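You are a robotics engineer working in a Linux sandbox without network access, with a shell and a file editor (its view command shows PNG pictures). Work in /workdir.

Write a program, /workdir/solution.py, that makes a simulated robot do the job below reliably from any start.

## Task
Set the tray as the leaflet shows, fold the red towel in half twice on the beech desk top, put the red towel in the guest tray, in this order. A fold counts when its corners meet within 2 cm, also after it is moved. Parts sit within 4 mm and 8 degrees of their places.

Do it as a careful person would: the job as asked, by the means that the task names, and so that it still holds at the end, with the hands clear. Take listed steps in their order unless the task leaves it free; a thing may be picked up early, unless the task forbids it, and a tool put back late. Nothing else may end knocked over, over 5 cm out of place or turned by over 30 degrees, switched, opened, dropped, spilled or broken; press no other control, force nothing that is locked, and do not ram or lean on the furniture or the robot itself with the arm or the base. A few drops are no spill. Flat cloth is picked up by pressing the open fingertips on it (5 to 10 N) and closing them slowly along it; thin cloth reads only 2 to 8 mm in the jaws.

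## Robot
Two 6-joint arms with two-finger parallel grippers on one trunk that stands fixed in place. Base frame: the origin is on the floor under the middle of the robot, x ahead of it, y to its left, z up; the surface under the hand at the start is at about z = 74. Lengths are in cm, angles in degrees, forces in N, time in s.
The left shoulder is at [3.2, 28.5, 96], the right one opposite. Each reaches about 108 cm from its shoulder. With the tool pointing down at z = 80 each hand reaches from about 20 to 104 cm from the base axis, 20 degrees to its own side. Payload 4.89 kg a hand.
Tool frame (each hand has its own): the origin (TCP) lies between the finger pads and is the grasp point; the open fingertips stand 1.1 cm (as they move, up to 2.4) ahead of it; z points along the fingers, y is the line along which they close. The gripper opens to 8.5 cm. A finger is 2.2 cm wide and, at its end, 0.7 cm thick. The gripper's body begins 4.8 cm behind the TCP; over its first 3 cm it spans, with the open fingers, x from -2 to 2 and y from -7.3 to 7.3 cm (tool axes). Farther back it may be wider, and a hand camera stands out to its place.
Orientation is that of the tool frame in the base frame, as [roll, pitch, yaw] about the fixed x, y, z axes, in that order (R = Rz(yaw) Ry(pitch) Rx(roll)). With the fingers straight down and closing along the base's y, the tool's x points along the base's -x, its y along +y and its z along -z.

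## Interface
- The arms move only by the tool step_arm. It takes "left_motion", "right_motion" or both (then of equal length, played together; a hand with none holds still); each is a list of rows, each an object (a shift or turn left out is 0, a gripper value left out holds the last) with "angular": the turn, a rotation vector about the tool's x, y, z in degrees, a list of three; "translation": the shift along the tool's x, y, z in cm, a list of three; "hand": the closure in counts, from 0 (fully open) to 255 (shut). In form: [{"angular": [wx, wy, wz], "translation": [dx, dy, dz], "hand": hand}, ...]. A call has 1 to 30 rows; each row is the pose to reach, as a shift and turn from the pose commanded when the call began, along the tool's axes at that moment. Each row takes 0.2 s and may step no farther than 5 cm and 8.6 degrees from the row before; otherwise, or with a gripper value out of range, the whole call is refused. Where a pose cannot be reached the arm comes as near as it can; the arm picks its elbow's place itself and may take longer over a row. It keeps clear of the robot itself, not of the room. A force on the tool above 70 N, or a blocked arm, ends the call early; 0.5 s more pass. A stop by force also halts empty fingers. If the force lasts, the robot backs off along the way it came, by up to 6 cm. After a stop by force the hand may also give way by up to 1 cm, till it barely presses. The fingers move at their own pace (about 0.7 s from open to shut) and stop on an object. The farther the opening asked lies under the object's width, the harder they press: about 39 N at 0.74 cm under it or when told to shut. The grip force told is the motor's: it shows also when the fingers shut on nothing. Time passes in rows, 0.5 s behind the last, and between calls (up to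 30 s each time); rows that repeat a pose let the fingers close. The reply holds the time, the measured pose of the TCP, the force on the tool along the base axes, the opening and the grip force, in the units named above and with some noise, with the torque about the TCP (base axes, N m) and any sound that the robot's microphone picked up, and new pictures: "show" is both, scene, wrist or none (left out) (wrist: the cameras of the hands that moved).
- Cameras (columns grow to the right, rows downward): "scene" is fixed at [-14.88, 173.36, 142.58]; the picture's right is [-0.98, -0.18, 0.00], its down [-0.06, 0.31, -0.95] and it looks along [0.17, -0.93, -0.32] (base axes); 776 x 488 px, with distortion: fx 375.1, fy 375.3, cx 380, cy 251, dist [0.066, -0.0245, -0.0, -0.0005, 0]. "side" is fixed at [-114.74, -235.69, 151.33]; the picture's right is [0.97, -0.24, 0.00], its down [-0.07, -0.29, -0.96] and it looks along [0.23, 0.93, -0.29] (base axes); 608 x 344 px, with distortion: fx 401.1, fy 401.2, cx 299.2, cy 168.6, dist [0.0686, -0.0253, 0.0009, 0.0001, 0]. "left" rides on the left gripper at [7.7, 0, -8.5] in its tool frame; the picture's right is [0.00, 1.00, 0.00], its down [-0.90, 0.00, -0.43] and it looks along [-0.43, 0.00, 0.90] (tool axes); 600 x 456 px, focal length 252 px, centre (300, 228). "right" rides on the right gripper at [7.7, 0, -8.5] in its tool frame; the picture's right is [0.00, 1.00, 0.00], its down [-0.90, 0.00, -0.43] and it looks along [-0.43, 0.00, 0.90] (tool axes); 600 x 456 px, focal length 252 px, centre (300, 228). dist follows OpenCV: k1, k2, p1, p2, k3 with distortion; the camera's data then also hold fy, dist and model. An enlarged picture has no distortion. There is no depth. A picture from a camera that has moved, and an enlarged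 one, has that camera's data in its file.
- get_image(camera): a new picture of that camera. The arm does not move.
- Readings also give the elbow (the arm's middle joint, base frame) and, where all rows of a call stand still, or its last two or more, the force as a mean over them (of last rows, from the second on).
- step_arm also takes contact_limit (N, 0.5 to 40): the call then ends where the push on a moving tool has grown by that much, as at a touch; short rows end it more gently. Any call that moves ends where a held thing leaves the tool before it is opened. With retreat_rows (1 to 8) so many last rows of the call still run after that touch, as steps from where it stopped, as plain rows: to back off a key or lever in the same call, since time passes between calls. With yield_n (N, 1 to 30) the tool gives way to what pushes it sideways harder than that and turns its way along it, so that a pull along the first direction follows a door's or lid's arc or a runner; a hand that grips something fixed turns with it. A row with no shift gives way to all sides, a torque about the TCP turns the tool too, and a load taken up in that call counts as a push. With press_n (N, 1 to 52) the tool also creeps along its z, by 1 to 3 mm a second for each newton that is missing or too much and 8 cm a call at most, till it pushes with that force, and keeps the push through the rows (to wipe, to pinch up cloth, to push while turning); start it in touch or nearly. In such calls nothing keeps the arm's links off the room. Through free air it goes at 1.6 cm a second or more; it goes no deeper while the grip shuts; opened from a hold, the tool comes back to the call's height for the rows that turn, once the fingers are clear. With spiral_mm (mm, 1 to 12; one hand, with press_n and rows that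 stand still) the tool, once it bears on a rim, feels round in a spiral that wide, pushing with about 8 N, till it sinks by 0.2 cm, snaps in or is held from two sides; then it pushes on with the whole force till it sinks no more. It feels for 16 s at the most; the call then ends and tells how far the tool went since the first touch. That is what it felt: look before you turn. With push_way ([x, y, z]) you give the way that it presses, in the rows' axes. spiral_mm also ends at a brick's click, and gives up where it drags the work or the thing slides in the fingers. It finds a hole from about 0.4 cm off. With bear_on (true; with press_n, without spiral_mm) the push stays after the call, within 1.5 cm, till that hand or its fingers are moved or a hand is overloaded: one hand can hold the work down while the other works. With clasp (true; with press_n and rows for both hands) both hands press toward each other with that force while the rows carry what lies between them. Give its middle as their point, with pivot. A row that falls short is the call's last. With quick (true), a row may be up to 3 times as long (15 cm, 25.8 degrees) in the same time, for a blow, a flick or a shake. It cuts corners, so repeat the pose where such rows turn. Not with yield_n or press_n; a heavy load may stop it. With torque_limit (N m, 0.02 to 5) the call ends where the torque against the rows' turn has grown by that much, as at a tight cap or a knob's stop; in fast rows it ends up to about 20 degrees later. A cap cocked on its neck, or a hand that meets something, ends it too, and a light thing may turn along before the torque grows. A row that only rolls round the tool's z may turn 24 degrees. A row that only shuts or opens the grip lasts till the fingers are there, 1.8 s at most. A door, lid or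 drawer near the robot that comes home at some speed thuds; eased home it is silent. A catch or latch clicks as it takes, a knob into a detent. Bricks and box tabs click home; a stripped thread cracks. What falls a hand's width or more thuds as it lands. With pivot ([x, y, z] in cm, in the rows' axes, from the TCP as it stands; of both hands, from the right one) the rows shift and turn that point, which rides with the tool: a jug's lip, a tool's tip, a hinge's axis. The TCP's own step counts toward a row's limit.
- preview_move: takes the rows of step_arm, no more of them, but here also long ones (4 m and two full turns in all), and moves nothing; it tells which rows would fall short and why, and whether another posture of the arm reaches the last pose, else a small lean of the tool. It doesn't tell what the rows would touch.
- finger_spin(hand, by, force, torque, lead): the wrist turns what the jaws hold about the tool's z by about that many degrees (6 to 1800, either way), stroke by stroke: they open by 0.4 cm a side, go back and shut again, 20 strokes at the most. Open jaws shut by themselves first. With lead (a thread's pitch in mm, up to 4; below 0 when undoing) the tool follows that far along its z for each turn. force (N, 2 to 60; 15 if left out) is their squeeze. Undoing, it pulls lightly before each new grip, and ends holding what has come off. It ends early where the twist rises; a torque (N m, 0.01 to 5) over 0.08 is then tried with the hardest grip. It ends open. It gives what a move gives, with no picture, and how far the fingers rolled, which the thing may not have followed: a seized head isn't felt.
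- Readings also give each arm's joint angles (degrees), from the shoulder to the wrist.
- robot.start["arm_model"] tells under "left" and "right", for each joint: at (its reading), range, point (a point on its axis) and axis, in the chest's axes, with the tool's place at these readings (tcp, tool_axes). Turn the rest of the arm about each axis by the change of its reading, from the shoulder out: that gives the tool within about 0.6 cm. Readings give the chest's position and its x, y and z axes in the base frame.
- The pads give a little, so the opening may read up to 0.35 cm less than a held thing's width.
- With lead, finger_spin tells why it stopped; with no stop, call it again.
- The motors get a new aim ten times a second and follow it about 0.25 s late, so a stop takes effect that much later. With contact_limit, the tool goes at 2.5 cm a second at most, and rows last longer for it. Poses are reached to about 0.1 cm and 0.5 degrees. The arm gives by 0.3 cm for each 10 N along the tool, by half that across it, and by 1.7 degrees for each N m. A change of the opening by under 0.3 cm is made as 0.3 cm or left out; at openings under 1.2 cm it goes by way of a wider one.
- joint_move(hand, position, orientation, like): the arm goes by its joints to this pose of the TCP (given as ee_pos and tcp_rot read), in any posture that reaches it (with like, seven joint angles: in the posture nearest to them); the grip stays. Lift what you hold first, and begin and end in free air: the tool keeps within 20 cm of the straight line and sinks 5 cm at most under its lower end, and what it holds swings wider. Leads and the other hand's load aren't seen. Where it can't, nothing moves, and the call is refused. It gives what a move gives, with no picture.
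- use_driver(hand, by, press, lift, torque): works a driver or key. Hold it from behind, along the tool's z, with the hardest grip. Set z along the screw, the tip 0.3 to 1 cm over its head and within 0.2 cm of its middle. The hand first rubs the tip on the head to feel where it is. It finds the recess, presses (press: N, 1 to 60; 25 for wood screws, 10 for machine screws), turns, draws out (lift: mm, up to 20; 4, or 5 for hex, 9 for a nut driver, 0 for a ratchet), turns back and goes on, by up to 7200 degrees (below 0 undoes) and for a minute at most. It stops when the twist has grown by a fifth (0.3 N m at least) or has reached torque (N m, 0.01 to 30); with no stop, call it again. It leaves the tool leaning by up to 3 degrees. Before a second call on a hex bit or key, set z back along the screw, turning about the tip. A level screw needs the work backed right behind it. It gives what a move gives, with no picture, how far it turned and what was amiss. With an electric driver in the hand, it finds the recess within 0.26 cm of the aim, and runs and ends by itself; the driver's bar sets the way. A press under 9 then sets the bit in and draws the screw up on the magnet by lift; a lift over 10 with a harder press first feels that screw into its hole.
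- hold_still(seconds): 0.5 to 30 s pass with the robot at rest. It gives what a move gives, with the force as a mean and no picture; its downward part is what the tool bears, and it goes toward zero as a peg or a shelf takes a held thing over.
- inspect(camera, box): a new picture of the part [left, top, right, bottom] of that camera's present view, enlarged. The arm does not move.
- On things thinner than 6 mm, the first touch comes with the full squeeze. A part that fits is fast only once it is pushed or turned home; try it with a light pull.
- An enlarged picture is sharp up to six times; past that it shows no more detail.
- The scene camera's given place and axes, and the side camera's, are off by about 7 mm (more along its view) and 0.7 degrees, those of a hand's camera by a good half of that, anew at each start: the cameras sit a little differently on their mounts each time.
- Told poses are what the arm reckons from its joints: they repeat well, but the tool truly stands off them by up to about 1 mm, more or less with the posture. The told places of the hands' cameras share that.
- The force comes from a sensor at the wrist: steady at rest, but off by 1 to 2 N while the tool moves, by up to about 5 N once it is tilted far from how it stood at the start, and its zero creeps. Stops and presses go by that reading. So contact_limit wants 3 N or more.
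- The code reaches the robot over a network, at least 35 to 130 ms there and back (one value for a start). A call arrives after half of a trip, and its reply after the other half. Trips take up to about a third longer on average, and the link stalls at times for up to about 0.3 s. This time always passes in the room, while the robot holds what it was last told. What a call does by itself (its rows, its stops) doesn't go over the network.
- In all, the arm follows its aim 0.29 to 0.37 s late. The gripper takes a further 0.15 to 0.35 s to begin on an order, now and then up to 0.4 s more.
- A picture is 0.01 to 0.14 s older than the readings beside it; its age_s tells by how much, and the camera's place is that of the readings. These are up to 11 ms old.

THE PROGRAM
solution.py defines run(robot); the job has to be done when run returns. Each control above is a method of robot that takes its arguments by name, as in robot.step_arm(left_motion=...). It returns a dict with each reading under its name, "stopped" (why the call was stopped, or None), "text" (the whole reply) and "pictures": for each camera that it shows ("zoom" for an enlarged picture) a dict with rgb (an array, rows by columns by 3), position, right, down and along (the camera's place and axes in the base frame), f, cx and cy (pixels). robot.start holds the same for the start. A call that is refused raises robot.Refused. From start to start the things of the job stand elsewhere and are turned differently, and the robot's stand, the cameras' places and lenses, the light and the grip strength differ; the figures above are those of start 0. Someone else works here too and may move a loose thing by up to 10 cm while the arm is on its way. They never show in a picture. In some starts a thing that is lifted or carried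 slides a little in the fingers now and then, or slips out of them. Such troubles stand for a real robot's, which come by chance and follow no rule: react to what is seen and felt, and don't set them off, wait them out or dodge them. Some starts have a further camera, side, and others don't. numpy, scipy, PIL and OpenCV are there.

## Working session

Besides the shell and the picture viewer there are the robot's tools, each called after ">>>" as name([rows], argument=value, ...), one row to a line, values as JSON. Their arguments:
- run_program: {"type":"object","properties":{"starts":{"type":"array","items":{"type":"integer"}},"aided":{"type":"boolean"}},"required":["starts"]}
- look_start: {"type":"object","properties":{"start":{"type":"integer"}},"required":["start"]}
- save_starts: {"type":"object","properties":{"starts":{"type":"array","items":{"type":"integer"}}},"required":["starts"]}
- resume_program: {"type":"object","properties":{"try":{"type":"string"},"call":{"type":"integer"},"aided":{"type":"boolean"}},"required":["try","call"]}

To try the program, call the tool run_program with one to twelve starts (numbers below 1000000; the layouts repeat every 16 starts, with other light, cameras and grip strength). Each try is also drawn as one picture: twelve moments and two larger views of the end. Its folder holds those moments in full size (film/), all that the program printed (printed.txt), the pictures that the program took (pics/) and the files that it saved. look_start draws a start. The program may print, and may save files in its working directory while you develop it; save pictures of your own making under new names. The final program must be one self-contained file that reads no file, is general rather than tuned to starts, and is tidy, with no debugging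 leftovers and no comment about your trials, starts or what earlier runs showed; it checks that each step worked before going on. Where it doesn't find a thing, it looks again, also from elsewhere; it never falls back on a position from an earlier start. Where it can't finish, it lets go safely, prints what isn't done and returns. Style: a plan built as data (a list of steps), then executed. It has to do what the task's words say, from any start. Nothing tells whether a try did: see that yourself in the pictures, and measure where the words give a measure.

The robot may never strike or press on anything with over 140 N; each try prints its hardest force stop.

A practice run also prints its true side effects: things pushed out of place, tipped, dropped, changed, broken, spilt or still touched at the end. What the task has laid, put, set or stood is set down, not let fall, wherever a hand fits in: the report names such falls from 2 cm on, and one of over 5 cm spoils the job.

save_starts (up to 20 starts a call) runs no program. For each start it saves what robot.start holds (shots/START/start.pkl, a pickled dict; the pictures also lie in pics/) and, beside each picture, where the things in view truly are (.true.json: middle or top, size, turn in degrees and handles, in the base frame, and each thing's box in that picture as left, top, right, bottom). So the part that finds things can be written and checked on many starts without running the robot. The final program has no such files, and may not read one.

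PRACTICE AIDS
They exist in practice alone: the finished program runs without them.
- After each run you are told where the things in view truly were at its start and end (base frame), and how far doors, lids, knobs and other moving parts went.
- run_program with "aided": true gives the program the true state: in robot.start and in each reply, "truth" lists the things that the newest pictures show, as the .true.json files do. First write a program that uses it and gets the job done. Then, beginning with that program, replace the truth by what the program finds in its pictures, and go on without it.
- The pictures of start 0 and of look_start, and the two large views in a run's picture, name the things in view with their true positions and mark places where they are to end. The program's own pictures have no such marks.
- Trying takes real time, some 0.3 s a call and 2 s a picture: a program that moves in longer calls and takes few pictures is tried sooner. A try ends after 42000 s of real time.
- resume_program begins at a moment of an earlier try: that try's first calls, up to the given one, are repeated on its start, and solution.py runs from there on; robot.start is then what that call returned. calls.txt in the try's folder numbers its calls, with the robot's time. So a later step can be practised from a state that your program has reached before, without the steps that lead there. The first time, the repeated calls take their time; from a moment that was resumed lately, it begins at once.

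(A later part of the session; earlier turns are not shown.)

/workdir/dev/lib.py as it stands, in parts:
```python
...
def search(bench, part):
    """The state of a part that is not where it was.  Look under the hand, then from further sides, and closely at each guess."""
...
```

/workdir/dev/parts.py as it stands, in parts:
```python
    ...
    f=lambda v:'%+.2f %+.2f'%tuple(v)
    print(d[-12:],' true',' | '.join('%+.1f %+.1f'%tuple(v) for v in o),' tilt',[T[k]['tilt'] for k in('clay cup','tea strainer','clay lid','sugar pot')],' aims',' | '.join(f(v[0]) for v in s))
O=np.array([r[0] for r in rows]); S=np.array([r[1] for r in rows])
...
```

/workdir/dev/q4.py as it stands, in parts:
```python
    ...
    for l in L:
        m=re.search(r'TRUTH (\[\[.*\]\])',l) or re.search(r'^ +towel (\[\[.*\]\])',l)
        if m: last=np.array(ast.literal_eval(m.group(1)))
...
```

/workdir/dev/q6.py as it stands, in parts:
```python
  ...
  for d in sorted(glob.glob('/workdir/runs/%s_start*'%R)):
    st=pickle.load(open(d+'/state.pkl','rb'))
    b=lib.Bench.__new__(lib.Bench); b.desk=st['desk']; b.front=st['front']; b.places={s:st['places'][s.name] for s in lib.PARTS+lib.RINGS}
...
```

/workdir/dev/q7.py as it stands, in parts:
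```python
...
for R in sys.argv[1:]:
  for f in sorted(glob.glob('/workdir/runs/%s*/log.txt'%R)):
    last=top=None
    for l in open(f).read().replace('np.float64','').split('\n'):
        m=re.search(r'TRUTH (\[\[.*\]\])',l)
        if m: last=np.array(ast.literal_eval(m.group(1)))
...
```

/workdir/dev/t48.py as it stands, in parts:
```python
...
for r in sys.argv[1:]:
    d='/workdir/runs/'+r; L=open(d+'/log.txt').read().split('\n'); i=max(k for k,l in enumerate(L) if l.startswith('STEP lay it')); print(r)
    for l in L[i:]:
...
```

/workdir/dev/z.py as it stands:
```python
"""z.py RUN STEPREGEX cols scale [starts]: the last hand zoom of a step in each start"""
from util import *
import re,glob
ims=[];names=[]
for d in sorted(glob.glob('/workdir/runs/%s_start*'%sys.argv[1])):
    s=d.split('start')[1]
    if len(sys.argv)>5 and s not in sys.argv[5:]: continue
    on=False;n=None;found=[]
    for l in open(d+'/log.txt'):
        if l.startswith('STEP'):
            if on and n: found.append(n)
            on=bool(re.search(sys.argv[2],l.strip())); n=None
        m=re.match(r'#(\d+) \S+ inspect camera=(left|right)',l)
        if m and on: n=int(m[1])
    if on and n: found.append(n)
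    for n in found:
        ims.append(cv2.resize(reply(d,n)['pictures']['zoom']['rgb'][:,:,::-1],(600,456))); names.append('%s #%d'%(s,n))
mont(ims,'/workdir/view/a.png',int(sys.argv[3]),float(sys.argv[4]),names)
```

```bash
cd /workdir && cat > dev/q8.py <<'E'
"""q8.py RUN..: how the stow clamp shifts the bottom corner"""
import re,ast,glob,sys,numpy as np,pickle
for R in sys.argv[1:]:
  for f in sorted(glob.glob('/workdir/runs/%s*/log.txt'%R)):
    front=57.3 if pickle.load(open(f[:-7]+'state.pkl','rb'))['front']<60 else 62.3
    last=before=None; on=False; skew=''
    for l in open(f).read().replace('np.float64','').split('\n'):
        m=re.search(r'TRUTH (\[\[.*\]\])',l) or re.search(r'^ +towel (\[\[.*\]\])',l)
        if m: last=np.array(ast.literal_eval(m.group(1)))
        m=re.search(r'folded\? share \S+ \[.*?\] \[.*?\] (\S+)',l)
        if m and not on: skew=m.group(1)
        if l.startswith('STEP lay it'): before=last; on=True
        if on and 'clamped' in l:
            on=False; o=np.argsort(before[:,2]); d=(last-before)[o]
            print(f.split('/')[-2][-12:],'skew %5s'%skew,l.strip(),'jut',' '.join('%.1f'%np.hypot(front-p[0],min(p[2]-74.1,0)) for p in before[o]),' shift',' | '.join('%+.1f %+.1f'%tuple(v[:2]) for v in d))
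E
python dev/q8.py 061 063 064; python dev/z.py 2>&1 | head -3; cd dev; python z.py 064 "lay it in" 4 0.8 195 2>&1 | tail -2
```

```text
061_start148 skew   1.6 clamped [0.42] jut 1.9 2.1 2.9 3.0  shift +0.1 +0.6 | -0.1 +0.3 | +0.1 +0.1 | -0.1 +0.1
061_start149 skew  -0.5 clamped [0.44] jut 2.3 2.9 2.7 3.2  shift -0.4 +0.0 | -0.2 -0.3 | +0.0 +0.0 | +0.0 +0.0
061_start150 skew  -0.2 clamped [0.44] jut 2.5 2.8 2.2 3.0  shift +0.1 +0.1 | +0.1 +0.0 | +0.0 +0.0 | +0.1 -0.1
061_start151 skew  -5.1 clamped [0.45] jut 2.8 2.6 3.3 3.5  shift -0.4 +0.1 | +0.2 -0.1 | -0.1 -0.4 | -0.1 -0.1
061_start152 skew   0.7 clamped [0.4] jut 2.2 1.8 1.7 2.1  shift -0.2 +0.0 | +0.0 +0.0 | +0.0 -0.1 | +0.1 -0.1
061_start153 skew   1.7 clamped [0.53] jut 2.1 2.0 2.6 2.7  shift +0.0 -0.1 | +0.1 +0.5 | +0.1 -0.1 | +0.0 +0.0
061_start154 skew  -0.7 clamped [0.43] jut 2.5 2.1 2.1 2.2  shift +0.1 +0.0 | +0.1 +0.0 | +0.0 -0.1 | -0.4 -0.2
061_start155 skew   5.8 clamped [0.51] jut 2.3 3.0 2.2 3.1  shift -0.1 +0.3 | -0.1 +0.1 | +0.0 +0.1 | -0.2 +0.1
061_start156 skew   2.8 clamped [0.39] jut 2.2 1.5 2.1 2.2  shift +0.1 +0.7 | +0.2 +0.0 | +0.2 +0.0 | +0.1 +0.0
061_start157 skew   2.3 clamped [0.48] jut 2.1 2.2 2.7 2.5  shift -0.2 +0.1 | +0.0 +0.0 | +0.1 +0.0 | -0.2 +0.1
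061_start158 skew   2.0 clamped [0.44] jut 2.1 1.8 2.5 3.1  shift +0.1 -0.1 | +0.2 +0.0 | +0.1 +0.0 | +0.2 -0.1
061_start159 skew   2.9 clamped [0.4] jut 2.2 2.5 2.7 2.5  shift -0.1 +0.2 | +0.0 +0.0 | +0.2 -0.1 | +0.1 +0.0
063_start172 skew  -0.4 clamped [0.44] jut 2.0 2.0 2.3 2.2  shift -0.4 +0.4 | +0.3 -0.2 | +0.4 -0.2 | -0.2 -0.2
063_start173 skew   1.4 clamped [0.41] jut 1.9 1.6 2.0 2.4  shift +0.1 +0.1 | +0.1 +0.0 | +0.1 -0.1 | +0.1 -0.1
063_start174 skew   0.5 clamped [0.38] jut 2.3 2.1 1.8 2.4  shift +0.1 -0.2 | +0.1 -0.1 | +0.2 +0.0 | +0.2 +0.0
063_start175 skew   3.1 clamped [0.52] jut 2.1 1.7 1.8 2.0  shift +0.1 +0.0 | +0.1 -0.1 | +0.0 -0.1 | +0.1 -0.1
063_start176 skew   2.3 clamped [0.4] jut 1.5 1.5 2.1 2.1  shift +0.1 +0.0 | +0.1 +0.1 | +0.2 -0.1 | +0.1 -0.1
063_start177 skew   1.9 clamped [0.39] jut 2.1 2.2 2.5 2.5  shift +0.2 +0.3 | +0.1 +0.0 | +0.2 -0.1 | +0.1 +0.0
063_start178 skew   1.8 clamped [0.46] jut 1.8 2.0 2.2 2.4  shift +0.2 +0.4 | +0.2 +0.0 | +0.2 -0.1 | +0.1 -0.1
063_start179 skew  -1.5 clamped [0.38] jut 2.8 2.7 3.3 3.6  shift -0.3 +0.0 | -0.2 +0.1 | -0.1 -0.5 | -0.2 -0.4
063_start180 skew   3.4 clamped [0.44] jut 2.5 2.2 2.3 3.0  shift -0.1 +0.1 | +0.0 +0.0 | +0.0 +0.0 | +0.1 +0.0
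063_start181 skew   1.8 clamped [0.52] jut 2.1 2.1 2.6 2.5  shift -0.2 -0.1 | +0.1 +0.0 | +0.0 -0.1 | -0.1 +0.1
063_start182 skew   1.6 clamped [0.44] jut 2.6 2.2 2.1 2.8  shift -0.1 +0.1 | +0.0 +0.0 | +0.0 -0.1 | +0.1 -0.1
063_start183 skew   1.0 clamped [0.39] jut 2.4 2.0 2.8 2.5  shift -0.1 +0.1 | +0.1 +0.0 | +0.1 -0.1 | +0.1 +0.0
064_start184 skew   2.1 clamped [0.4] jut 2.2 2.2 1.9 1.6  shift +0.1 +0.1 | +0.1 +0.0 | +0.1 +0.0 | -0.1 +0.0
064_start185 skew   3.6 clamped [0.53] jut 2.5 2.5 2.9 2.8  shift -0.2 +0.1 | +0.1 +0.0 | +0.2 -0.2 | +0.2 -0.1
064_start186 skew   4.7 clamped [0.43] jut 2.3 2.0 2.5 2.6  shift +0.1 +0.1 | +0.1 -0.1 | +0.1 -0.1 | +0.1 +0.0
064_start187 skew   1.0 clamped [0.43] jut 2.2 2.0 1.8 2.1  shift +0.0 +0.1 | +0.1 +0.0 | +0.1 +0.0 | +0.2 +0.0
064_start188 skew   3.5 clamped [0.51] jut 2.3 2.1 2.8 3.0  shift -0.3 +0.1 | -0.1 +0.1 | +0.1 +0.0 | +0.0 +0.1
064_start189 skew   0.8 clamped [0.6] jut 2.3 1.5 1.7 0.7  shift +0.0 +0.0 | +0.0 +0.0 | +0.1 -0.4 | -0.2 +0.1
064_start190 skew   1.0 clamped [0.4] jut 2.1 1.9 2.4 1.7  shift -0.2 +0.0 | +0.1 +0.0 | +0.0 -0.1 | +0.1 -0.2
064_start191 skew   5.0 clamped [0.32] jut 1.8 1.7 1.8 2.4  shift +0.9 +1.4 | -0.2 +0.1 | -0.2 +0.0 | -0.1 +0.0
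064_start191 skew   4.1 clamped [0.32] jut 1.2 2.1 2.1 2.6  shift +0.2 +0.2 | +0.1 +0.1 | +0.0 +0.0 | +0.0 +0.0
064_start191 skew   2.2 clamped [0.4] jut 2.1 2.1 1.8 2.7  shift -0.1 +0.0 | +0.0 -0.2 | +0.1 -0.1 | +0.0 -0.3
064_start195 skew  -1.5 clamped [0.44] jut 2.6 2.4 2.0 1.8  shift +0.2 +0.1 | +0.1 +0.1 | -0.2 +0.4 | -0.2 -0.5
064_start195 skew   4.7 clamped [0.41] jut 2.3 1.0 0.7 0.2  shift -0.1 +0.0 | +0.1 -0.1 | +0.1 -0.1 | -0.2 +0.1
064_start197 skew   1.4 clamped [0.45] jut 2.3 1.3 1.6 2.0  shift +0.1 +0.0 | +0.1 +0.0 | +0.0 -0.1 | +0.0 +0.0
064_start198 skew   1.6 clamped [0.38] jut 2.8 2.5 3.1 3.3  shift -0.2 +0.4 | -0.5 +0.2 | +0.1 +0.0 | +0.1 +0.0
064_start204 skew   4.2 clamped [0.48] jut 1.7 1.6 2.2 2.8  shift +0.2 +0.7 | +0.4 -0.1 | +0.2 -0.2 | +0.1 -0.1
Traceback (most recent call last):
  File "/workdir/dev/z.py", line 5, in <module>
    for d in sorted(glob.glob('/workdir/runs/%s_start*'%sys.argv[1])):
```

```bash
cd /workdir && ls && wc -l src/* && cat src/g_towel.py
```

```text
build.py
dev
mont.py
pics
runs
shots
solution.py
src
start0
truths.py
view
   28 src/a_head.py
  195 src/b_motion.py
  312 src/c_vision.py
  135 src/d_bench.py
  301 src/e_tray.py
  163 src/f_cloth.py
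  624 src/g_towel.py
   76 src/h_plan.py
 1834 total


# ---------------------------------------------------------------- handling the towel

PINCH_FORCE = 7.0
UPRIGHT = np.zeros(2)
ROLL = {"left": -90.0, "right": 90.0}
SPLAYED = {hand: heading(18.0 * SIDE[hand]) for hand in HANDS}  # the ways in which both hands can point level
OVERHANG = 2.6  # how far the spread towel's near edge is pushed out over the desk's edge
INSET = 1.6  # how far inside a corner the jaws take that edge
LEAST_READING = {1: 0.06, 2: 0.18, 4: 0.35}  # of the jaws' opening, shut on so many layers


def other_hand(hand):
    return HANDS[1 - HANDS.index(hand)]


def work_centre(bench):
    """The middle of the free desk top beside the tray."""
    return np.array([bench.front + 17.0, max(bench.places[BIG_RING][1] + 41.0, 6.0)])


def fingertips(bench, hand):
    pose = bench.arms.pose(hand)
    return (pose[:3] + tip_length(0.0) * axes_of(pose)[:, 2])[:2]


def hand_at(bench, hand, xy, height, yaw):
    return bench.arms.reaching(hand, xy, bench.desk + height, yaw)


def hands_at(bench, grips, height, opening=0.0):
    """Poses for grips {hand: (place, yaw, lean)}.  A hand that stands close behind the other leans back from it."""
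    poses, far = {}, None
    for hand in sorted(grips, key=lambda hand: -grips[hand][0][0]):
        xy, yaw, lean = grips[hand]
        if far:
            way = grips[far][0] - xy
            needed = poses[far][4:] @ unit(way) + 15.0 - 1.5 * (np.linalg.norm(way) - 15.0)
            lean = lean + max(needed, 0.0) * ramp(unit(way)[0], 0.0, 0.5) * unit(way)
        poses[hand], far = bench.arms.reaching(hand, xy, bench.desk + height, yaw, opening, lean), hand
    return poses


def along_path(stations):
    return {hand: [poses[hand] for poses in stations] for hand in stations[0]}


def see_towel(bench, hand, xy, height=0.3):
    """Look down on the towel with one hand, the other out of the way; if need be from other places."""
    for hand, place in ((hand, xy), ("left", (75.0, 32.0)), ("right", (75.0, -32.0)), ("left", (64.0, 0.0))):
        for _ in range(2):
            above, other = bench.within_reach(hand, pose_at(place, bench.desk + 38.0)), other_hand(hand)
            bench.go_both({hand: [bench.raised(hand, 14.0), above], other: [bench.raised(other, 14.0), bench.parked(other)]},
                          opening=OPEN, show="wrist")
            bench.cloth = Cloth(bench, bench.shown(hand), height)
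            snapshot(bench, hand, bench.cloth)
            if bench.cloth.is_whole():
                return bench.cloth
            if bench.cloth.share < 0.02:
                break
            place = bench.cloth.points.mean(axis=0)
    raise Trouble("the towel is not to be seen")


def holds_cloth(bench, hand, layers=1):
    return LEAST_READING[layers] < bench.arms.opening(hand) < 1.8


def check_pinch(bench, hands):
    for hand in hands:
        if not holds_cloth(bench, hand):
            raise Trouble(f"the towel is not in the {hand} hand")


def bear(bench, hands):
    """Press the fingertips down till they bear on the cloth."""
    for _ in range(4):
        bench.arms.rest(hands, 4, press_n=PINCH_FORCE)
        if min(bench.arms.force(hand)[2] for hand in hands) > 0.6 * PINCH_FORCE:
            return
    raise Trouble("the fingers do not bear on the towel")


def touch(bench, grips, opening):
    """Press the open fingertips on the cloth, if it still lies as last seen.  Grips are {hand: (place, yaw, lean)}."""
    bench.go_both(along_path([hands_at(bench, grips, height, opening) for height in (12.0, 0.9)]), opening=opening, show="wrist")
    for hand, (xy, _, _) in grips.items():
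        close = Cloth(bench, bench.shown(hand))
        changed = (close.mask != bench.cloth.mask)[close.seen & bench.cloth.seen & within(xy, 10.0)]
        note('   touch', hand, np.round(xy, 1), 'changed %.2f' % np.mean(changed))
        if changed.sum() > 0.35 * len(changed):
            raise Trouble("the towel has been moved")
    bear(bench, list(grips))


def pinch(bench, grips, opening):
    """Gather the cloth between the fingertips into a ridge, and raise it a little."""
    arms, hands = bench.arms, list(grips)
    touch(bench, grips, opening)
    if arms.grip(hands, *np.linspace(opening, 1.3, int(opening))[1:], 0.0, press_n=PINCH_FORCE):
        arms.grip(hands, 1.3, 0.0, press_n=PINCH_FORCE)
    carry(bench, {hand: [shifted(arms.pose(hand), z=3.0)] for hand in hands}, step=2.0)
    note('   pinched', [bench.arms.opening(hand) for hand in hands])


def corner_grip(corner, depth, yaw_near=0.0):
    """The grip across a corner, with the yaw nearest to the one given."""
    return corner.tip + depth * corner.inward, yaw_near + wrap(bearing(corner.inward) - yaw_near, 180.0), UPRIGHT


def carry(bench, paths, step=2.5, **options):
    bench.go_both(paths, step=step, **options)
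    check_pinch(bench, paths)


def lift(bench, hands, height=9.0):
    """Raise the open hands.  The robot may stop once for each, where the cloth comes off its fingertips."""
    paths = {hand: [bench.within_reach(hand, shifted(bench.arms.pose(hand), z=height))] for hand in hands}
    if all(bench.arms.move(paths, step=3.0) for _ in hands):
        bench.go_both(paths, step=3.0)


def let_go(bench, hands, opening=4.5):
    bench.arms.grip(hands, opening / 2, opening)
    lift(bench, hands)


def lay_on_desk(bench, hand):
    """Bring the towel that hangs from this hand over the free desk top, and lay it down there."""
    arms, centre = bench.arms, work_centre(bench)
    yaw = np.clip(arms.pose(hand)[3], -90.0, 90.0)
    way = ((centre, 40.0), (centre + 10.0 * SIDE[hand] * LEFT, 2.5))
    arms.move({hand: [bench.raised(hand, 30.0)] + [hand_at(bench, hand, xy, height, yaw) for xy, height in way]}, step=3.0)
    let_go(bench, [hand])


def level(bench, xy, height, way, lean=75.0, roll=90.0):
    """A pose with the fingers pointing nearly level along this way, one above the other."""
    return tip_pose(xy, bench.desk + height, 0.0, bearing(way) + roll, lean * way)


def opened(pose, opening):
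    """The pose at which the lower fingertip stands where it does with the jaws shut at the pose given."""
    _, jaws, along = axes_of(pose).T
    shift = (tip_length(0.0) - tip_length(opening)) * along + np.sign(jaws[2]) * jaws * opening / 2
    return shifted(pose, shift[:2], shift[2])


def pitched(bench, hand, xy, height, way, pitch, toward):
    """The pose of a hand that pointed level along a way, once the direction "toward" has dipped by this angle."""
    axes = swing(-pitch * toward) @ axes_of(level(bench, xy, 0.0, way, 90.0, ROLL[hand]))
    return pose_of(np.append(xy, bench.desk + height) - tip_length(0.0) * axes[:, 2], axes, ROLL[hand])


def clamp(bench, places, layers):
    """Take the layers that jut out over the desk's edge flat between the jaws.  Places are {hand: (place, way)}.  Returns where.

    The lower finger rises along the arc that lifts their drooping edge, and only then slides in under them.
    """
    arms = bench.arms

    def before_edge(xy, way, distance):
        return xy + way * (bench.front - distance - FINGER_WIDTH / 2 * abs(way[1]) - xy[0]) / way[0]

    def poses(distance, height, opening, lean=73.0):
        return {hand: opened(level(bench, before_edge(xy, way, distance), height, way, lean, ROLL[hand]), opening)
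                for hand, (xy, way) in places.items()}

    bench.go_both(along_path([poses(7.0, 15.0, 5.5, 50.0), poses(4.2, -2.1, 5.5)]), opening=5.5)
    bench.go_both(along_path([poses(0.45, -2.1, 5.5)]), step=2.0)
    bench.go_both(along_path([poses(*place, 5.5) for place in ((0.5, -1.5), (1.0, -0.8), (1.25, 0.1))]), step=0.45)
    slot = 1.6 if layers == 1 else 5.5  # a single layer would rear up before a finger that is pushed under it
    arms.grip_moving(poses(1.25, 0.0, slot), 5.5, slot)
    bench.go_both(along_path([poses(0.5, 0.0, slot)]), step=0.45)
    arms.grip_moving(poses(0.5, -0.1, 1.3), slot, 1.3)
    arms.grip(list(places), 1.3, 0.0)
    note('   clamped', [arms.opening(hand) for hand in places])
    if max(np.linalg.norm(arms.force(hand)) for hand in places) > 12.0:
        raise Trouble("the jaws have caught the desk")
    if not all(holds_cloth(bench, hand, layers) for hand in places):
        raise Trouble("the jaws did not close on all layers of the towel")
    return {hand: before_edge(*place, 0.5) for hand, place in places.items()}


def unclamp(bench, hands):
    """Open the jaws upward and draw the lower fingers level out from under the cloth."""
    poses = {hand: opened(bench.arms.pose(hand), 3.5) for hand in hands}
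    bench.arms.grip_moving(poses, 0.9, 3.5)
    back = {hand: -unit(axes_of(pose)[:2, 2]) for hand, pose in poses.items()}
    way = ((2.8, 0.0), (4.5, 2.5), (6.0, 11.0))
    bench.go_both({hand: [shifted(poses[hand], out * back[hand], z) for out, z in way] for hand in hands}, step=1.5)


class Line:
    """The towel hanging between both hands, as from a clothes line."""

    def __init__(self, bench, leans=None):
        left, right = (fingertips(bench, hand) for hand in HANDS)
        self.bench, self.leans = bench, leans or dict.fromkeys(HANDS, UPRIGHT)
        self.middle, self.width, self.angle = (left + right) / 2, gap(left, right), 90.0 + wrap(bearing(left - right) - 90.0)
        self.twists = {hand: bench.arms.pose(hand)[3] - self.angle for hand in HANDS}
        self.height = 3.0

    def _poses(self, middle, height, angle):
        half = heading(angle) * self.width / 2
        return hands_at(self.bench, {hand: (middle + SIDE[hand] * half, angle + self.twists[hand], self.leans[hand]) for hand in HANDS}, height)

    def go(self, *way, angle=90.0):
        """Carry it through these places (its middle, its height), turned so that it runs at this angle toward the left hand."""
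        states = [np.array([*self.middle, self.height, self.angle])]
        for middle, height in way:
            count = int(abs(angle - states[-1][3]) / 15.0) + 1
            states += list(np.linspace(states[-1], [*middle, height, angle], count + 1)[1:])
        carry(self.bench, along_path([self._poses(state[:2], *state[2:]) for state in states[1:]]))
        (self.middle, self.height), self.angle = way[-1], angle

    def stretch(self, most):
        """Draw the hands apart till the cloth pulls, and keep a width that just holds it straight."""
        arms, more = self.bench.arms, heading(self.angle) * (most - self.width) / 2
        arms.move({hand: [shifted(arms.pose(hand), SIDE[hand] * more)] for hand in HANDS}, step=0.5, contact_limit=3.0)
        check_pinch(self.bench, HANDS)
        self.width = gap(*(fingertips(self.bench, hand) for hand in HANDS)) - 0.7
        note('   stretched to %.1f' % (self.width + 0.7))


# ---------------------------------------------------------------- spreading the towel

FLAT = np.array([TOWEL_SHORT, TOWEL_LONG])
CORNER_DEPTH = 2.6


def pick_corner(bench, hand):
    """The most pointed corner that has room for the hand and lies within its reach."""
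    cloth = bench.cloth
    free = bare_wood([cloth.view], bench.desk) | ~cloth.seen | ndimage.binary_dilation(cloth.mask, disc(1.5))
    things = GRID[~ndimage.binary_closing(free, disc(1.0), border_value=1) & (GRID[..., 0] > bench.front + 3.0)]
    middle = cloth.points.mean(axis=0)

    def cost(corner):
        xy, yaw, _ = corner_grip(corner, 3.0)
        room = np.linalg.norm(things - xy, axis=1).min(initial=10.0)
        reach = min(bench.arms.spare_reach(hand, tip_pose(xy, bench.desk, 0.0, yaw)), xy[0] - bench.front - 1.0)
        evenness = cloth.weave(xy, 5.0)[1]
        tried = bench.pinched is not None and gap(corner.tip, bench.pinched) < 8.0
        return corner.angle + 120.0 * tried - 3.0 * gap(corner.tip, middle) - 80.0 * evenness - 12.0 * room - 15.0 * min(reach, 2.0)

    farthest = cloth.points[np.argmax(np.linalg.norm(cloth.points - middle, axis=1))]
    return min(cloth.corners() or [cloth.corner_at(farthest)], key=cost)


def shake_out(bench):
    """Lift the towel by the uppermost layer in its middle, so that its folds fall open, and lay it on the free desk top."""
    depth = ndimage.distance_transform_edt(bench.cloth.mask & (GRID[..., 0] > bench.front)) * CELL
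    depth -= 0.1 * np.linalg.norm(GRID - bench.cloth.points.mean(axis=0), axis=-1)
    xy = GRID[np.unravel_index(np.argmax(depth), depth.shape)]
    hand = "right" if xy[1] < work_centre(bench)[1] - 14.0 else "left"
    bench.go(other_hand(hand), bench.parked(other_hand(hand)))
    pinch(bench, {hand: (xy, 0.0, UPRIGHT)}, 5.0)
    bench.folded = False
    lay_on_desk(bench, hand)


def trail(bench):
    """Lift the towel by a corner with the left hand and draw it out lengthwise on the desk."""
    (x, y), corner = work_centre(bench), pick_corner(bench, "left")
    grip = corner_grip(corner, 2.8)
    pinch(bench, {"left": grip}, 4.8)
    yaw = -90.0 if heading(grip[1]) @ corner.inward > 0 else 90.0
    way = (((x - 2.0, y + 6.0), 45.0), ((x - 2.0, y - 24.0), 45.0), ((x - 1.0, y - 14.0), 39.0), ((x, y + 26.0), 2.5))
    carry(bench, {"left": [hand_at(bench, "left", bench.cloth.points.mean(axis=0), 26.0, grip[1])]
                  + [hand_at(bench, "left", place, height, yaw) for place, height in way]}, step=3.3)


def lay_diagonal(bench):
    """Take the far end of the trailed towel too, unless it is still bunched up, and lay it down creased along its diagonal."""
    x, y = work_centre(bench)
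    cloth = bench.cloth = Cloth(bench, bench.view_from("right", (x, y - 8.0), 36.0))
    snapshot(bench, "right", cloth)
    lengths = np.linalg.norm(cloth.points - fingertips(bench, "left"), axis=1)
    if lengths.max(initial=0.0) > 24.0:
        pinch(bench, {"right": corner_grip(cloth.corner_at(cloth.points[np.argmax(lengths)], 6.0), 3.0, 90.0)}, 6.0)
        line = Line(bench)
        line.width, line.twists = line.width - 1.0, {"left": bench.arms.pose("left")[3] - 90.0, "right": 0.0}
        line.go(((x, y), 12.0), ((x - 4.0, y), 27.0))
        line.stretch(44.0)
        comb(line, 5.0, 27.0, 1.2)
    bench.pinched = fingertips(bench, "left")
    let_go(bench, HANDS)


def comb(line, lower, reach, height):
    """Lay the hanging towel down away from the robot.  Its tail is drawn over the desk's edge, which leaves it flat."""
    (_, y), front = work_centre(line.bench), line.bench.front
    line.go(((front - 5.0, y), 28.0))
    line.go(((front - 3.0, y), 22.5 - lower), ((front + 12.0, y), 10.0 - lower / 2), ((front + reach, y), height))


def lay_flat(bench, corners):
    """Lift a long edge by its left and right corner till the towel hangs open, and lay it down with that edge leading."""
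    (left, right), (x, y) = corners, work_centre(bench)
    normal = across(left.tip - right.tip)
    outward = np.sign(normal[0] * (normal @ (left.tip - bench.cloth.points.mean(axis=0))))
< truncated lines 326-372 >
...orners()))
    edge = corners["left"] - corners["right"]
    yaw, half = bearing(edge) - 90.0, np.linalg.norm(edge) / 2 + 0.1
    ends = {hand: np.array([bench.front - OVERHANG, work_centre(bench)[1] + SIDE[hand] * half]) for hand in HANDS}
    inset = {hand: np.array([4.7, -3.4 * SIDE[hand]]) for hand in HANDS}
    touch(bench, {hand: (turned(corners[hand] + inset[hand], corners[hand], yaw), yaw, UPRIGHT) for hand in HANDS}, 4.0)
    bench.go_both({hand: [pose_at(ends[hand] + inset[hand], bench.arms.pose(hand)[2])] for hand in HANDS}, step=1.0, press_n=6.0)
    lift(bench, HANDS)
    return ends


def raise_edge(bench, grips, *further):
    """Lift the near edge by the clamped corners, the jaws following the cloth's slope."""
    way = ((1.5, 5.0, 25.0), (6.0, 15.0, 50.0), *further)
    carry(bench, {hand: [pitched(bench, hand, grips[hand] + out * AHEAD, height, SPLAYED[hand], pitch, AHEAD) for out, height, pitch in way]
                  for hand in HANDS})


def turn_over(bench):
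    """Take the near corners flat in the jaws, which leaves no crease in them, and lay the towel down by them."""
    arms, corners = bench.arms, jut_edge(bench)
    grips = clamp(bench, {hand: (corners[hand] - INSET * SIDE[hand] * LEFT, SPLAYED[hand]) for hand in HANDS}, 1)
    raise_edge(bench, grips, (8.0, 28.0, 100.0))
    line = Line(bench, {hand: arms.pose(hand)[4:] for hand in HANDS})
    line.height, line.width = 28.0, line.width - 0.5
    line.stretch(line.width + 5.0)
    comb(line, 0.0, 26.8, 2.0)
    arms.grip_moving({hand: shifted(arms.pose(hand), 1.25 * AHEAD, 0.2) for hand in HANDS}, 0.9, 2.5)
    bench.go_both({hand: [bench.within_reach(hand, shifted(arms.pose(hand), 2.2 * AHEAD, z)) for z in (0.0, 8.0)] for hand in HANDS}, step=1.5)
    see_towel(bench, "left", work_centre(bench), 0.2)


def sweep(bench, corner):
    """Skim outward over a corner with one finger, as with a spatula, which turns back a flap that lies on it."""
    hand = "left" if corner.tip[1] > bench.cloth.box.centre[1] else "right"
    roll, other = wrap(bearing(-corner.inward) + 90.0, 180.0) - bearing(-corner.inward), other_hand(hand)
    for lean in np.arange(42.0, 0.0, -4.0):
        above, *way = (opened(level(bench, corner.tip + depth * corner.inward, height, -corner.inward, lean, roll), 4.0)
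                       for depth, height in ((7.5, 9.0), (7.0, 0.85), (0.0, 0.85), (-0.5, 3.0)))
        if bench.arms.spare_reach(hand, above) > 1.5:
            break
    bench.go_both({hand: [bench.raised(hand, 14.0), above], other: [bench.raised(other, 14.0), bench.parked(other)]}, opening=4.0)
    bench.arms.move({hand: way}, step=1.2)
    lift(bench, [hand])


def flaps(bench, which=CORNERS):
    """The corners that are turned in.  Small flaps that outlast several turns of the towel are left."""
    corners, slack = [bench.cloth.box_corner(signs) for signs in which], 0.7 if bench.turns < 3 else 1.3
    note('      corners', [round(bench.cloth.beyond(corner), 2) for corner in corners])
    return [corner for corner in corners if bench.cloth.beyond(corner) < -slack]


def open_flaps(bench, which=CORNERS):
    corners = flaps(bench, which)
    for corner in corners:
        sweep(bench, corner)
    if corners:
        see_towel(bench, "left", bench.cloth.box.centre, 0.2)


def lies_flat(bench):
    note('   flat? share %.2f' % bench.cloth.share, bench.cloth.box.size.round(1))
    return lies_open(bench) and np.abs(bench.cloth.box.size - FLAT).max() < 1.5 and not flaps(bench)


def curls_up(bench):
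    """Whether the far corners stand up.  Seen from low down, they then reach out beyond the edges beside them."""
    box = bench.cloth.box
    bench.go("left", pose_at(box.centre - 2.5 * AHEAD, bench.desk + 15.0, 0.0, 35.0 * AHEAD), show="wrist")
    cloth = Cloth(bench, bench.shown("left"), 0.2)
    cloth.box = box
    note('   curls', [round(cloth.beyond(cloth.box_corner(signs)), 2) for signs in CORNERS[2:]])
    return sum(max(cloth.beyond(cloth.box_corner(signs)), 0.0) for signs in CORNERS[2:]) > 1.1


def smooth_towel(bench):
    """Turn the towel over, and brush its corners open, till none is turned in or stands up any more."""
    open_flaps(bench, CORNERS[:2])
    for _ in range(4):
        turn_over(bench)
        bench.turns += 1
        if lies_open(bench):
            open_flaps(bench)
        if not lies_open(bench) or lies_flat(bench) and not curls_up(bench):
            return


# ---------------------------------------------------------------- folding the towel

HALVED = np.array([13.4, TOWEL_LONG])
QUARTERED = np.array([13.6, 19.6])
COMPARTMENT = np.array([24.4, 19.8])
JUT = 2.35  # how far the folded towel's open edge is to jut out over the desk's edge


def jutting_corner(bench, cloth, hand, flipped=False):
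    """Where the uppermost corner on this hand's side would lie if it did not droop.  The stripes behind it tell."""
    stripe, ahead = -bench.stripe if flipped else bench.stripe, GRID[..., 0] - bench.front
    edge = SIDE[hand] * cloth.span(SIDE[hand] * LEFT, AHEAD, bench.front, bench.front + 3.0)[1]
    region = (np.abs(GRID[..., 1] - edge) < 4.5) & (ahead > 0.0) & (ahead < 8.5)
    middle = cloth.stripe_near(bench.front - JUT - 0.9 + TOWEL_SHORT / 2 + stripe, AHEAD, region) - stripe
    return np.array([middle - TOWEL_SHORT / 2, edge])


def fold_once(bench):
    """Take the near corners in the jaws, let the far edge swing under and out over the desk's edge, and lay them on its corners."""
    middle = bench.cloth.box.centre @ bench.cloth.box.axes[0]
    bench.stripe = bench.cloth.stripe_near(middle, bench.cloth.box.axes[0], bench.cloth.mask) - middle
    jut_edge(bench)
    cloth = see_towel(bench, "left", work_centre(bench) - 6.0 * AHEAD, 0.2)
    corners = {hand: jutting_corner(bench, cloth, hand) for hand in HANDS}
    note('   corners', [corners[hand].round(2) for hand in HANDS], 'stripe %.2f' % bench.stripe)
    grips = clamp(bench, {hand: (corners[hand] - 1.9 * SIDE[hand] * LEFT, SPLAYED[hand]) for hand in HANDS}, 1)
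    half = gap(*corners.values()) / 2
    ends = {hand: np.array([bench.front - JUT, max(work_centre(bench)[1], 10.5) + SIDE[hand] * half]) for hand in HANDS}

    def station(out, height, pitch, slope):
        """The corners so far out from where they are to lie and so high, the cloth leaving them at this slope under the way ahead."""
        poses = {}
        for hand, far in zip(HANDS, np.broadcast_to(out, 2)):
            depth, aside = grips[hand] - corners[hand]
            xy = ends[hand] + (far + depth * heading(slope)[0], aside)
            poses[hand] = pitched(bench, hand, xy, height - depth * heading(slope)[1], SPLAYED[hand], pitch, AHEAD)
        return poses

    def go(*stations, **options):
        carry(bench, along_path([station(*state) for state in stations]), **options)

    raise_edge(bench, grips)
    drawn, missing = np.full(2, TOWEL_SHORT), np.ones(2)
    for _ in range(6):
        if missing.max() > 0.6:
            drawn = np.full(2, drawn.min() - missing.max())
            go((8.0, 30.5, 80.0, 90.0), (-2.5, 30.5, 80.0, 90.0))
            go((0.0, 24.5, 80.0, 90.0), (16.0, 11.5, 80.0, 143.0), (drawn, 1.5, 90.0, 180.0))
        else:
            drawn = drawn - np.minimum(missing, 0.0)
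            go((22.5, 7.5, 88.0, 135.0), (drawn, 1.5, 90.0, 180.0))
        go((22.5, 7.5, 88.0, 135.0), (13.5, 11.0, 80.0, 90.0), show="wrist")
        tails = {hand: jutting_corner(bench, Cloth(bench, bench.shown(hand), 0.2), hand, flipped=True) for hand in HANDS}
        missing = np.array([tails[hand][0] - ends[hand][0] for hand in HANDS])
        note('   tails', drawn.round(1), [(tails[hand] - ends[hand]).round(2) for hand in HANDS])
        if np.abs(missing).max() <= 0.6:
            break
    else:
        raise Trouble("the lower corners do not come to lie at the desk's edge")
    aside = np.mean([tails[hand][1] - ends[hand][1] for hand in HANDS])
    ends = {hand: np.array([tails[hand][0], ends[hand][1] + aside]) for hand in HANDS}
    bench.folded = True
    go((12.0, 13.0, 78.0, 85.0), (5.0, 8.3, 60.0, 45.0), (1.5, 2.6, 45.0, 0.0), (0.0, 1.1, 45.0, 0.0), step=1.5)
    unclamp(bench, HANDS)
    see_towel(bench, "left", (ends["left"] + ends["right"]) / 2 + 8.0 * AHEAD, 0.4)


def lies_folded(cloth, size, slack):
    """Whether an even layer lies uppermost, and the outline is this large along each of its edges."""
    sizes = np.array([[np.ptp(cloth.beside(axis, side)) for axis in (0, 1)] for side in (1.0, -1.0)])
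    note('   folded? share %.3f' % cloth.share, cloth.box.centre.round(1), cloth.box.size.round(1), round(cloth.box.skew, 1), sizes.T.ravel().round(1), 'even %.2f' % cloth.weave(cloth.box.centre, 25.0)[1])
    return np.abs(sizes - size).max() < slack and cloth.weave(cloth.box.centre, 25.0)[1] > 0.52


def is_halved(bench):
    """Whether the crease runs along the towel's middle, and the open edge juts out far enough for the jaws."""
    cloth = bench.cloth
    if not lies_folded(cloth, HALVED, 1.6):
        return False
    for hand in HANDS:
        x, y = jutting_corner(bench, cloth, hand)
        crease = cloth.span(AHEAD, SIDE[hand] * LEFT, SIDE[hand] * y - 4.5, SIDE[hand] * y - 1.0)[1]
        note('   half', hand, 'top %.2f jut %.2f' % (crease - x, bench.front - x))
        if abs(crease - x - HALVED[0]) > 0.9 or bench.front - x < 1.2:
            return False
    return True


def scoop(bench, edge):
    """Gather the halved towel's left edge in the left hand.  Its outer finger runs on the desk, so that it takes both layers."""
    arms = bench.arms
    for lean, layers in ((3.0, 4), (4.5, 4), (6.0, 2)):
        touch(bench, {"left": (edge - 1.3 * LEFT, 0.0, -lean * LEFT)}, 4.0)
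        arms.grip_moving({"left": shifted(arms.pose("left"), -1.35 * LEFT)}, 4.0, 1.3, press_n=PINCH_FORCE)
        arms.grip(["left"], 1.3, 0.0, press_n=PINCH_FORCE)
        note('   scooped', arms.opening("left"))
        if holds_cloth(bench, "left", layers):
            return
        arms.grip_moving({"left": shifted(arms.pose("left"), 1.35 * LEFT)}, 0.9, 4.0, press_n=PINCH_FORCE)
        lift(bench, ["left"], 4.0)
    raise Trouble("the left hand does not get both layers")


def fold_twice(bench):
    """Turn the left half over onto the right: its corners in the right hand's jaws, the end of its crease in the left hand's."""
    arms, cloth = bench.arms, bench.cloth
    left, right = (jutting_corner(bench, cloth, hand) for hand in HANDS)
    note('   corners', [left.round(2), right.round(2)])
    far_left, far_right = (np.array([cloth.beside(0, SIDE[hand], 2.0, 6.0)[1] - 1.4, cloth.beside(1, 1.0, 1.5, 4.5)[int(hand == "left")]]) @ cloth.box.axes
                           for hand in HANDS)
    start = clamp(bench, {"right": (left - INSET * LEFT, AHEAD)}, 2)["right"]
    end = right + (start - left) * (1.0, -1.0) + (0.15, 0.25)
    scoop(bench, far_left)
    far_start, far_end = fingertips(bench, "left"), far_right + (0.6, 4.5)

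    def arc(share):
        over, up, low = (1 - np.cos(np.pi * share)) / 2, np.sin(np.pi * share), 0.3 + 1.1 * share
        return {"right": level(bench, start + over * (end - start), low + 12.5 * up, AHEAD, 75.0 - 20.0 * share, 90.0 - 180.0 * share),
                "left": arms.reaching("left", far_start + over * (far_end - far_start), bench.desk + low + 10.5 * up, 0.0, lean=-8.0 * share * AHEAD)}

    for shares in np.split(np.linspace(0.125, 1.0, 8), 2):
        carry(bench, along_path([arc(share) for share in shares]))
    arms.grip_moving({"left": shifted(arms.pose("left"), -1.5 * LEFT, 0.3)}, 0.9, 3.0)
    bench.go("left", *(bench.within_reach("left", shifted(arms.pose("left"), -1.5 * LEFT, z)) for z in (2.5, 6.0)), step=1.5)
    unclamp(bench, ["right"])
    see_towel(bench, "right", right + (7.0, 8.0), 0.8)


def is_quartered(bench):
    return lies_folded(bench.cloth, QUARTERED, 1.6)


# ---------------------------------------------------------------- laying the towel in the tray

SLANT = 20.0  # how far the jaws point to the left as they take the stacked corners


def compartment(bench, view, guess):
    """The middle of the tray's dark towel compartment in a view, and how well its outline fits there."""
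    grid = plane(WORK_X, WORK_Y, bench.desk + 1.8)
    dark = np.where(view.sees(grid), 1.0 - sample(view.colour("wood"), view.project(grid)), 0.5).astype(np.float32)
    x, y = np.meshgrid(np.arange(-60, 61) * CELL, np.arange(-60, 61) * CELL, indexing="ij")
    outside = np.maximum(-x - 12.85, np.abs(y) - 10.5)
    kernel = np.where((np.abs(outside) < 1.3) & (x < 10.0), -np.sign(outside), 0.0)
    score = cv2.filter2D(dark, -1, (kernel / np.sum(kernel > 0)).astype(np.float32)) * within(guess, 12.0)
    return GRID[np.unravel_index(np.argmax(score), score.shape)], score.max()


def see_tray(bench):
    """The middle of the towel compartment, as the last view of the towel shows it, or else a view from above it."""
    guess = bench.rings() - 18.1 * AHEAD
    centre, score = compartment(bench, bench.cloth.view, guess)
    note('   tray', centre, 'guess', guess.round(1), 'score %.2f' % score)
    if score < 0.5:
        centre, score = compartment(bench, bench.view_from("right", guess, 38.0), guess)
    if score < 0.5:
        raise Trouble("the tray is not to be seen")
    for shape in RINGS + PARTS:
        bench.places[shape] = bench.places[shape] + np.append(centre - guess, 0.0)
    return centre


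def stow_towel(bench):
    """Take all four corners in the jaws, so that they stay together, and lay the towel down lengthwise in the tray."""
    box, tray = bench.cloth.box, see_tray(bench)
    stack = np.array([bench.front - 0.9, bench.cloth.near_corners()[1][1] + 1.8])
    start = clamp(bench, {"right": (stack, heading(box.skew + SLANT))}, 4)["right"]
    lever = box.axes @ (box.corner((1.0, -1.0), QUARTERED * (0.5, 0.5)) - start)
    end = tray + across(lever) + (0.4, -1.2)
    hang = unit(lever) @ (lever + QUARTERED / 2) + 0.5

    def pose(xy, out, height, pitch, turn):
        toward = heading(bearing(lever) + turn)
        return bench.within_reach("right", pitched(bench, "right", xy + out * toward, height, heading(SLANT + turn), pitch, toward))

    rise = ((1.5, 5.0, 25.0), (6.0, 13.0, 45.0), (9.0, hang + 3.0, 70.0))
    descent = ((hang - 1.0, hang + 0.5, 70.0), (hang - 7.5, hang - 5.0, 64.0), (8.0, 10.5, 56.0), (3.0, 5.0, 50.0), (0.0, 2.1, 50.0))
    carry(bench, {"right": [pose(start, *state, box.skew) for state in rise] + [pose(end, hang - 1.0, hang + 3.5, 70.0, -87.0)]})
    carry(bench, {"right": [pose(end, *state, -87.0) for state in descent]}, step=2.0)
    unclamp(bench, ["right"])
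    see_towel(bench, "right", tray, 1.3)


def is_stowed(bench):
    reach = np.abs(bench.cloth.points - see_tray(bench)).max(axis=0)
    note('   stowed?', reach)
    return lies_folded(bench.cloth, QUARTERED[::-1] + (-0.3, 0.9), 1.9) and np.all(reach < COMPARTMENT / 2 + 0.8)
```

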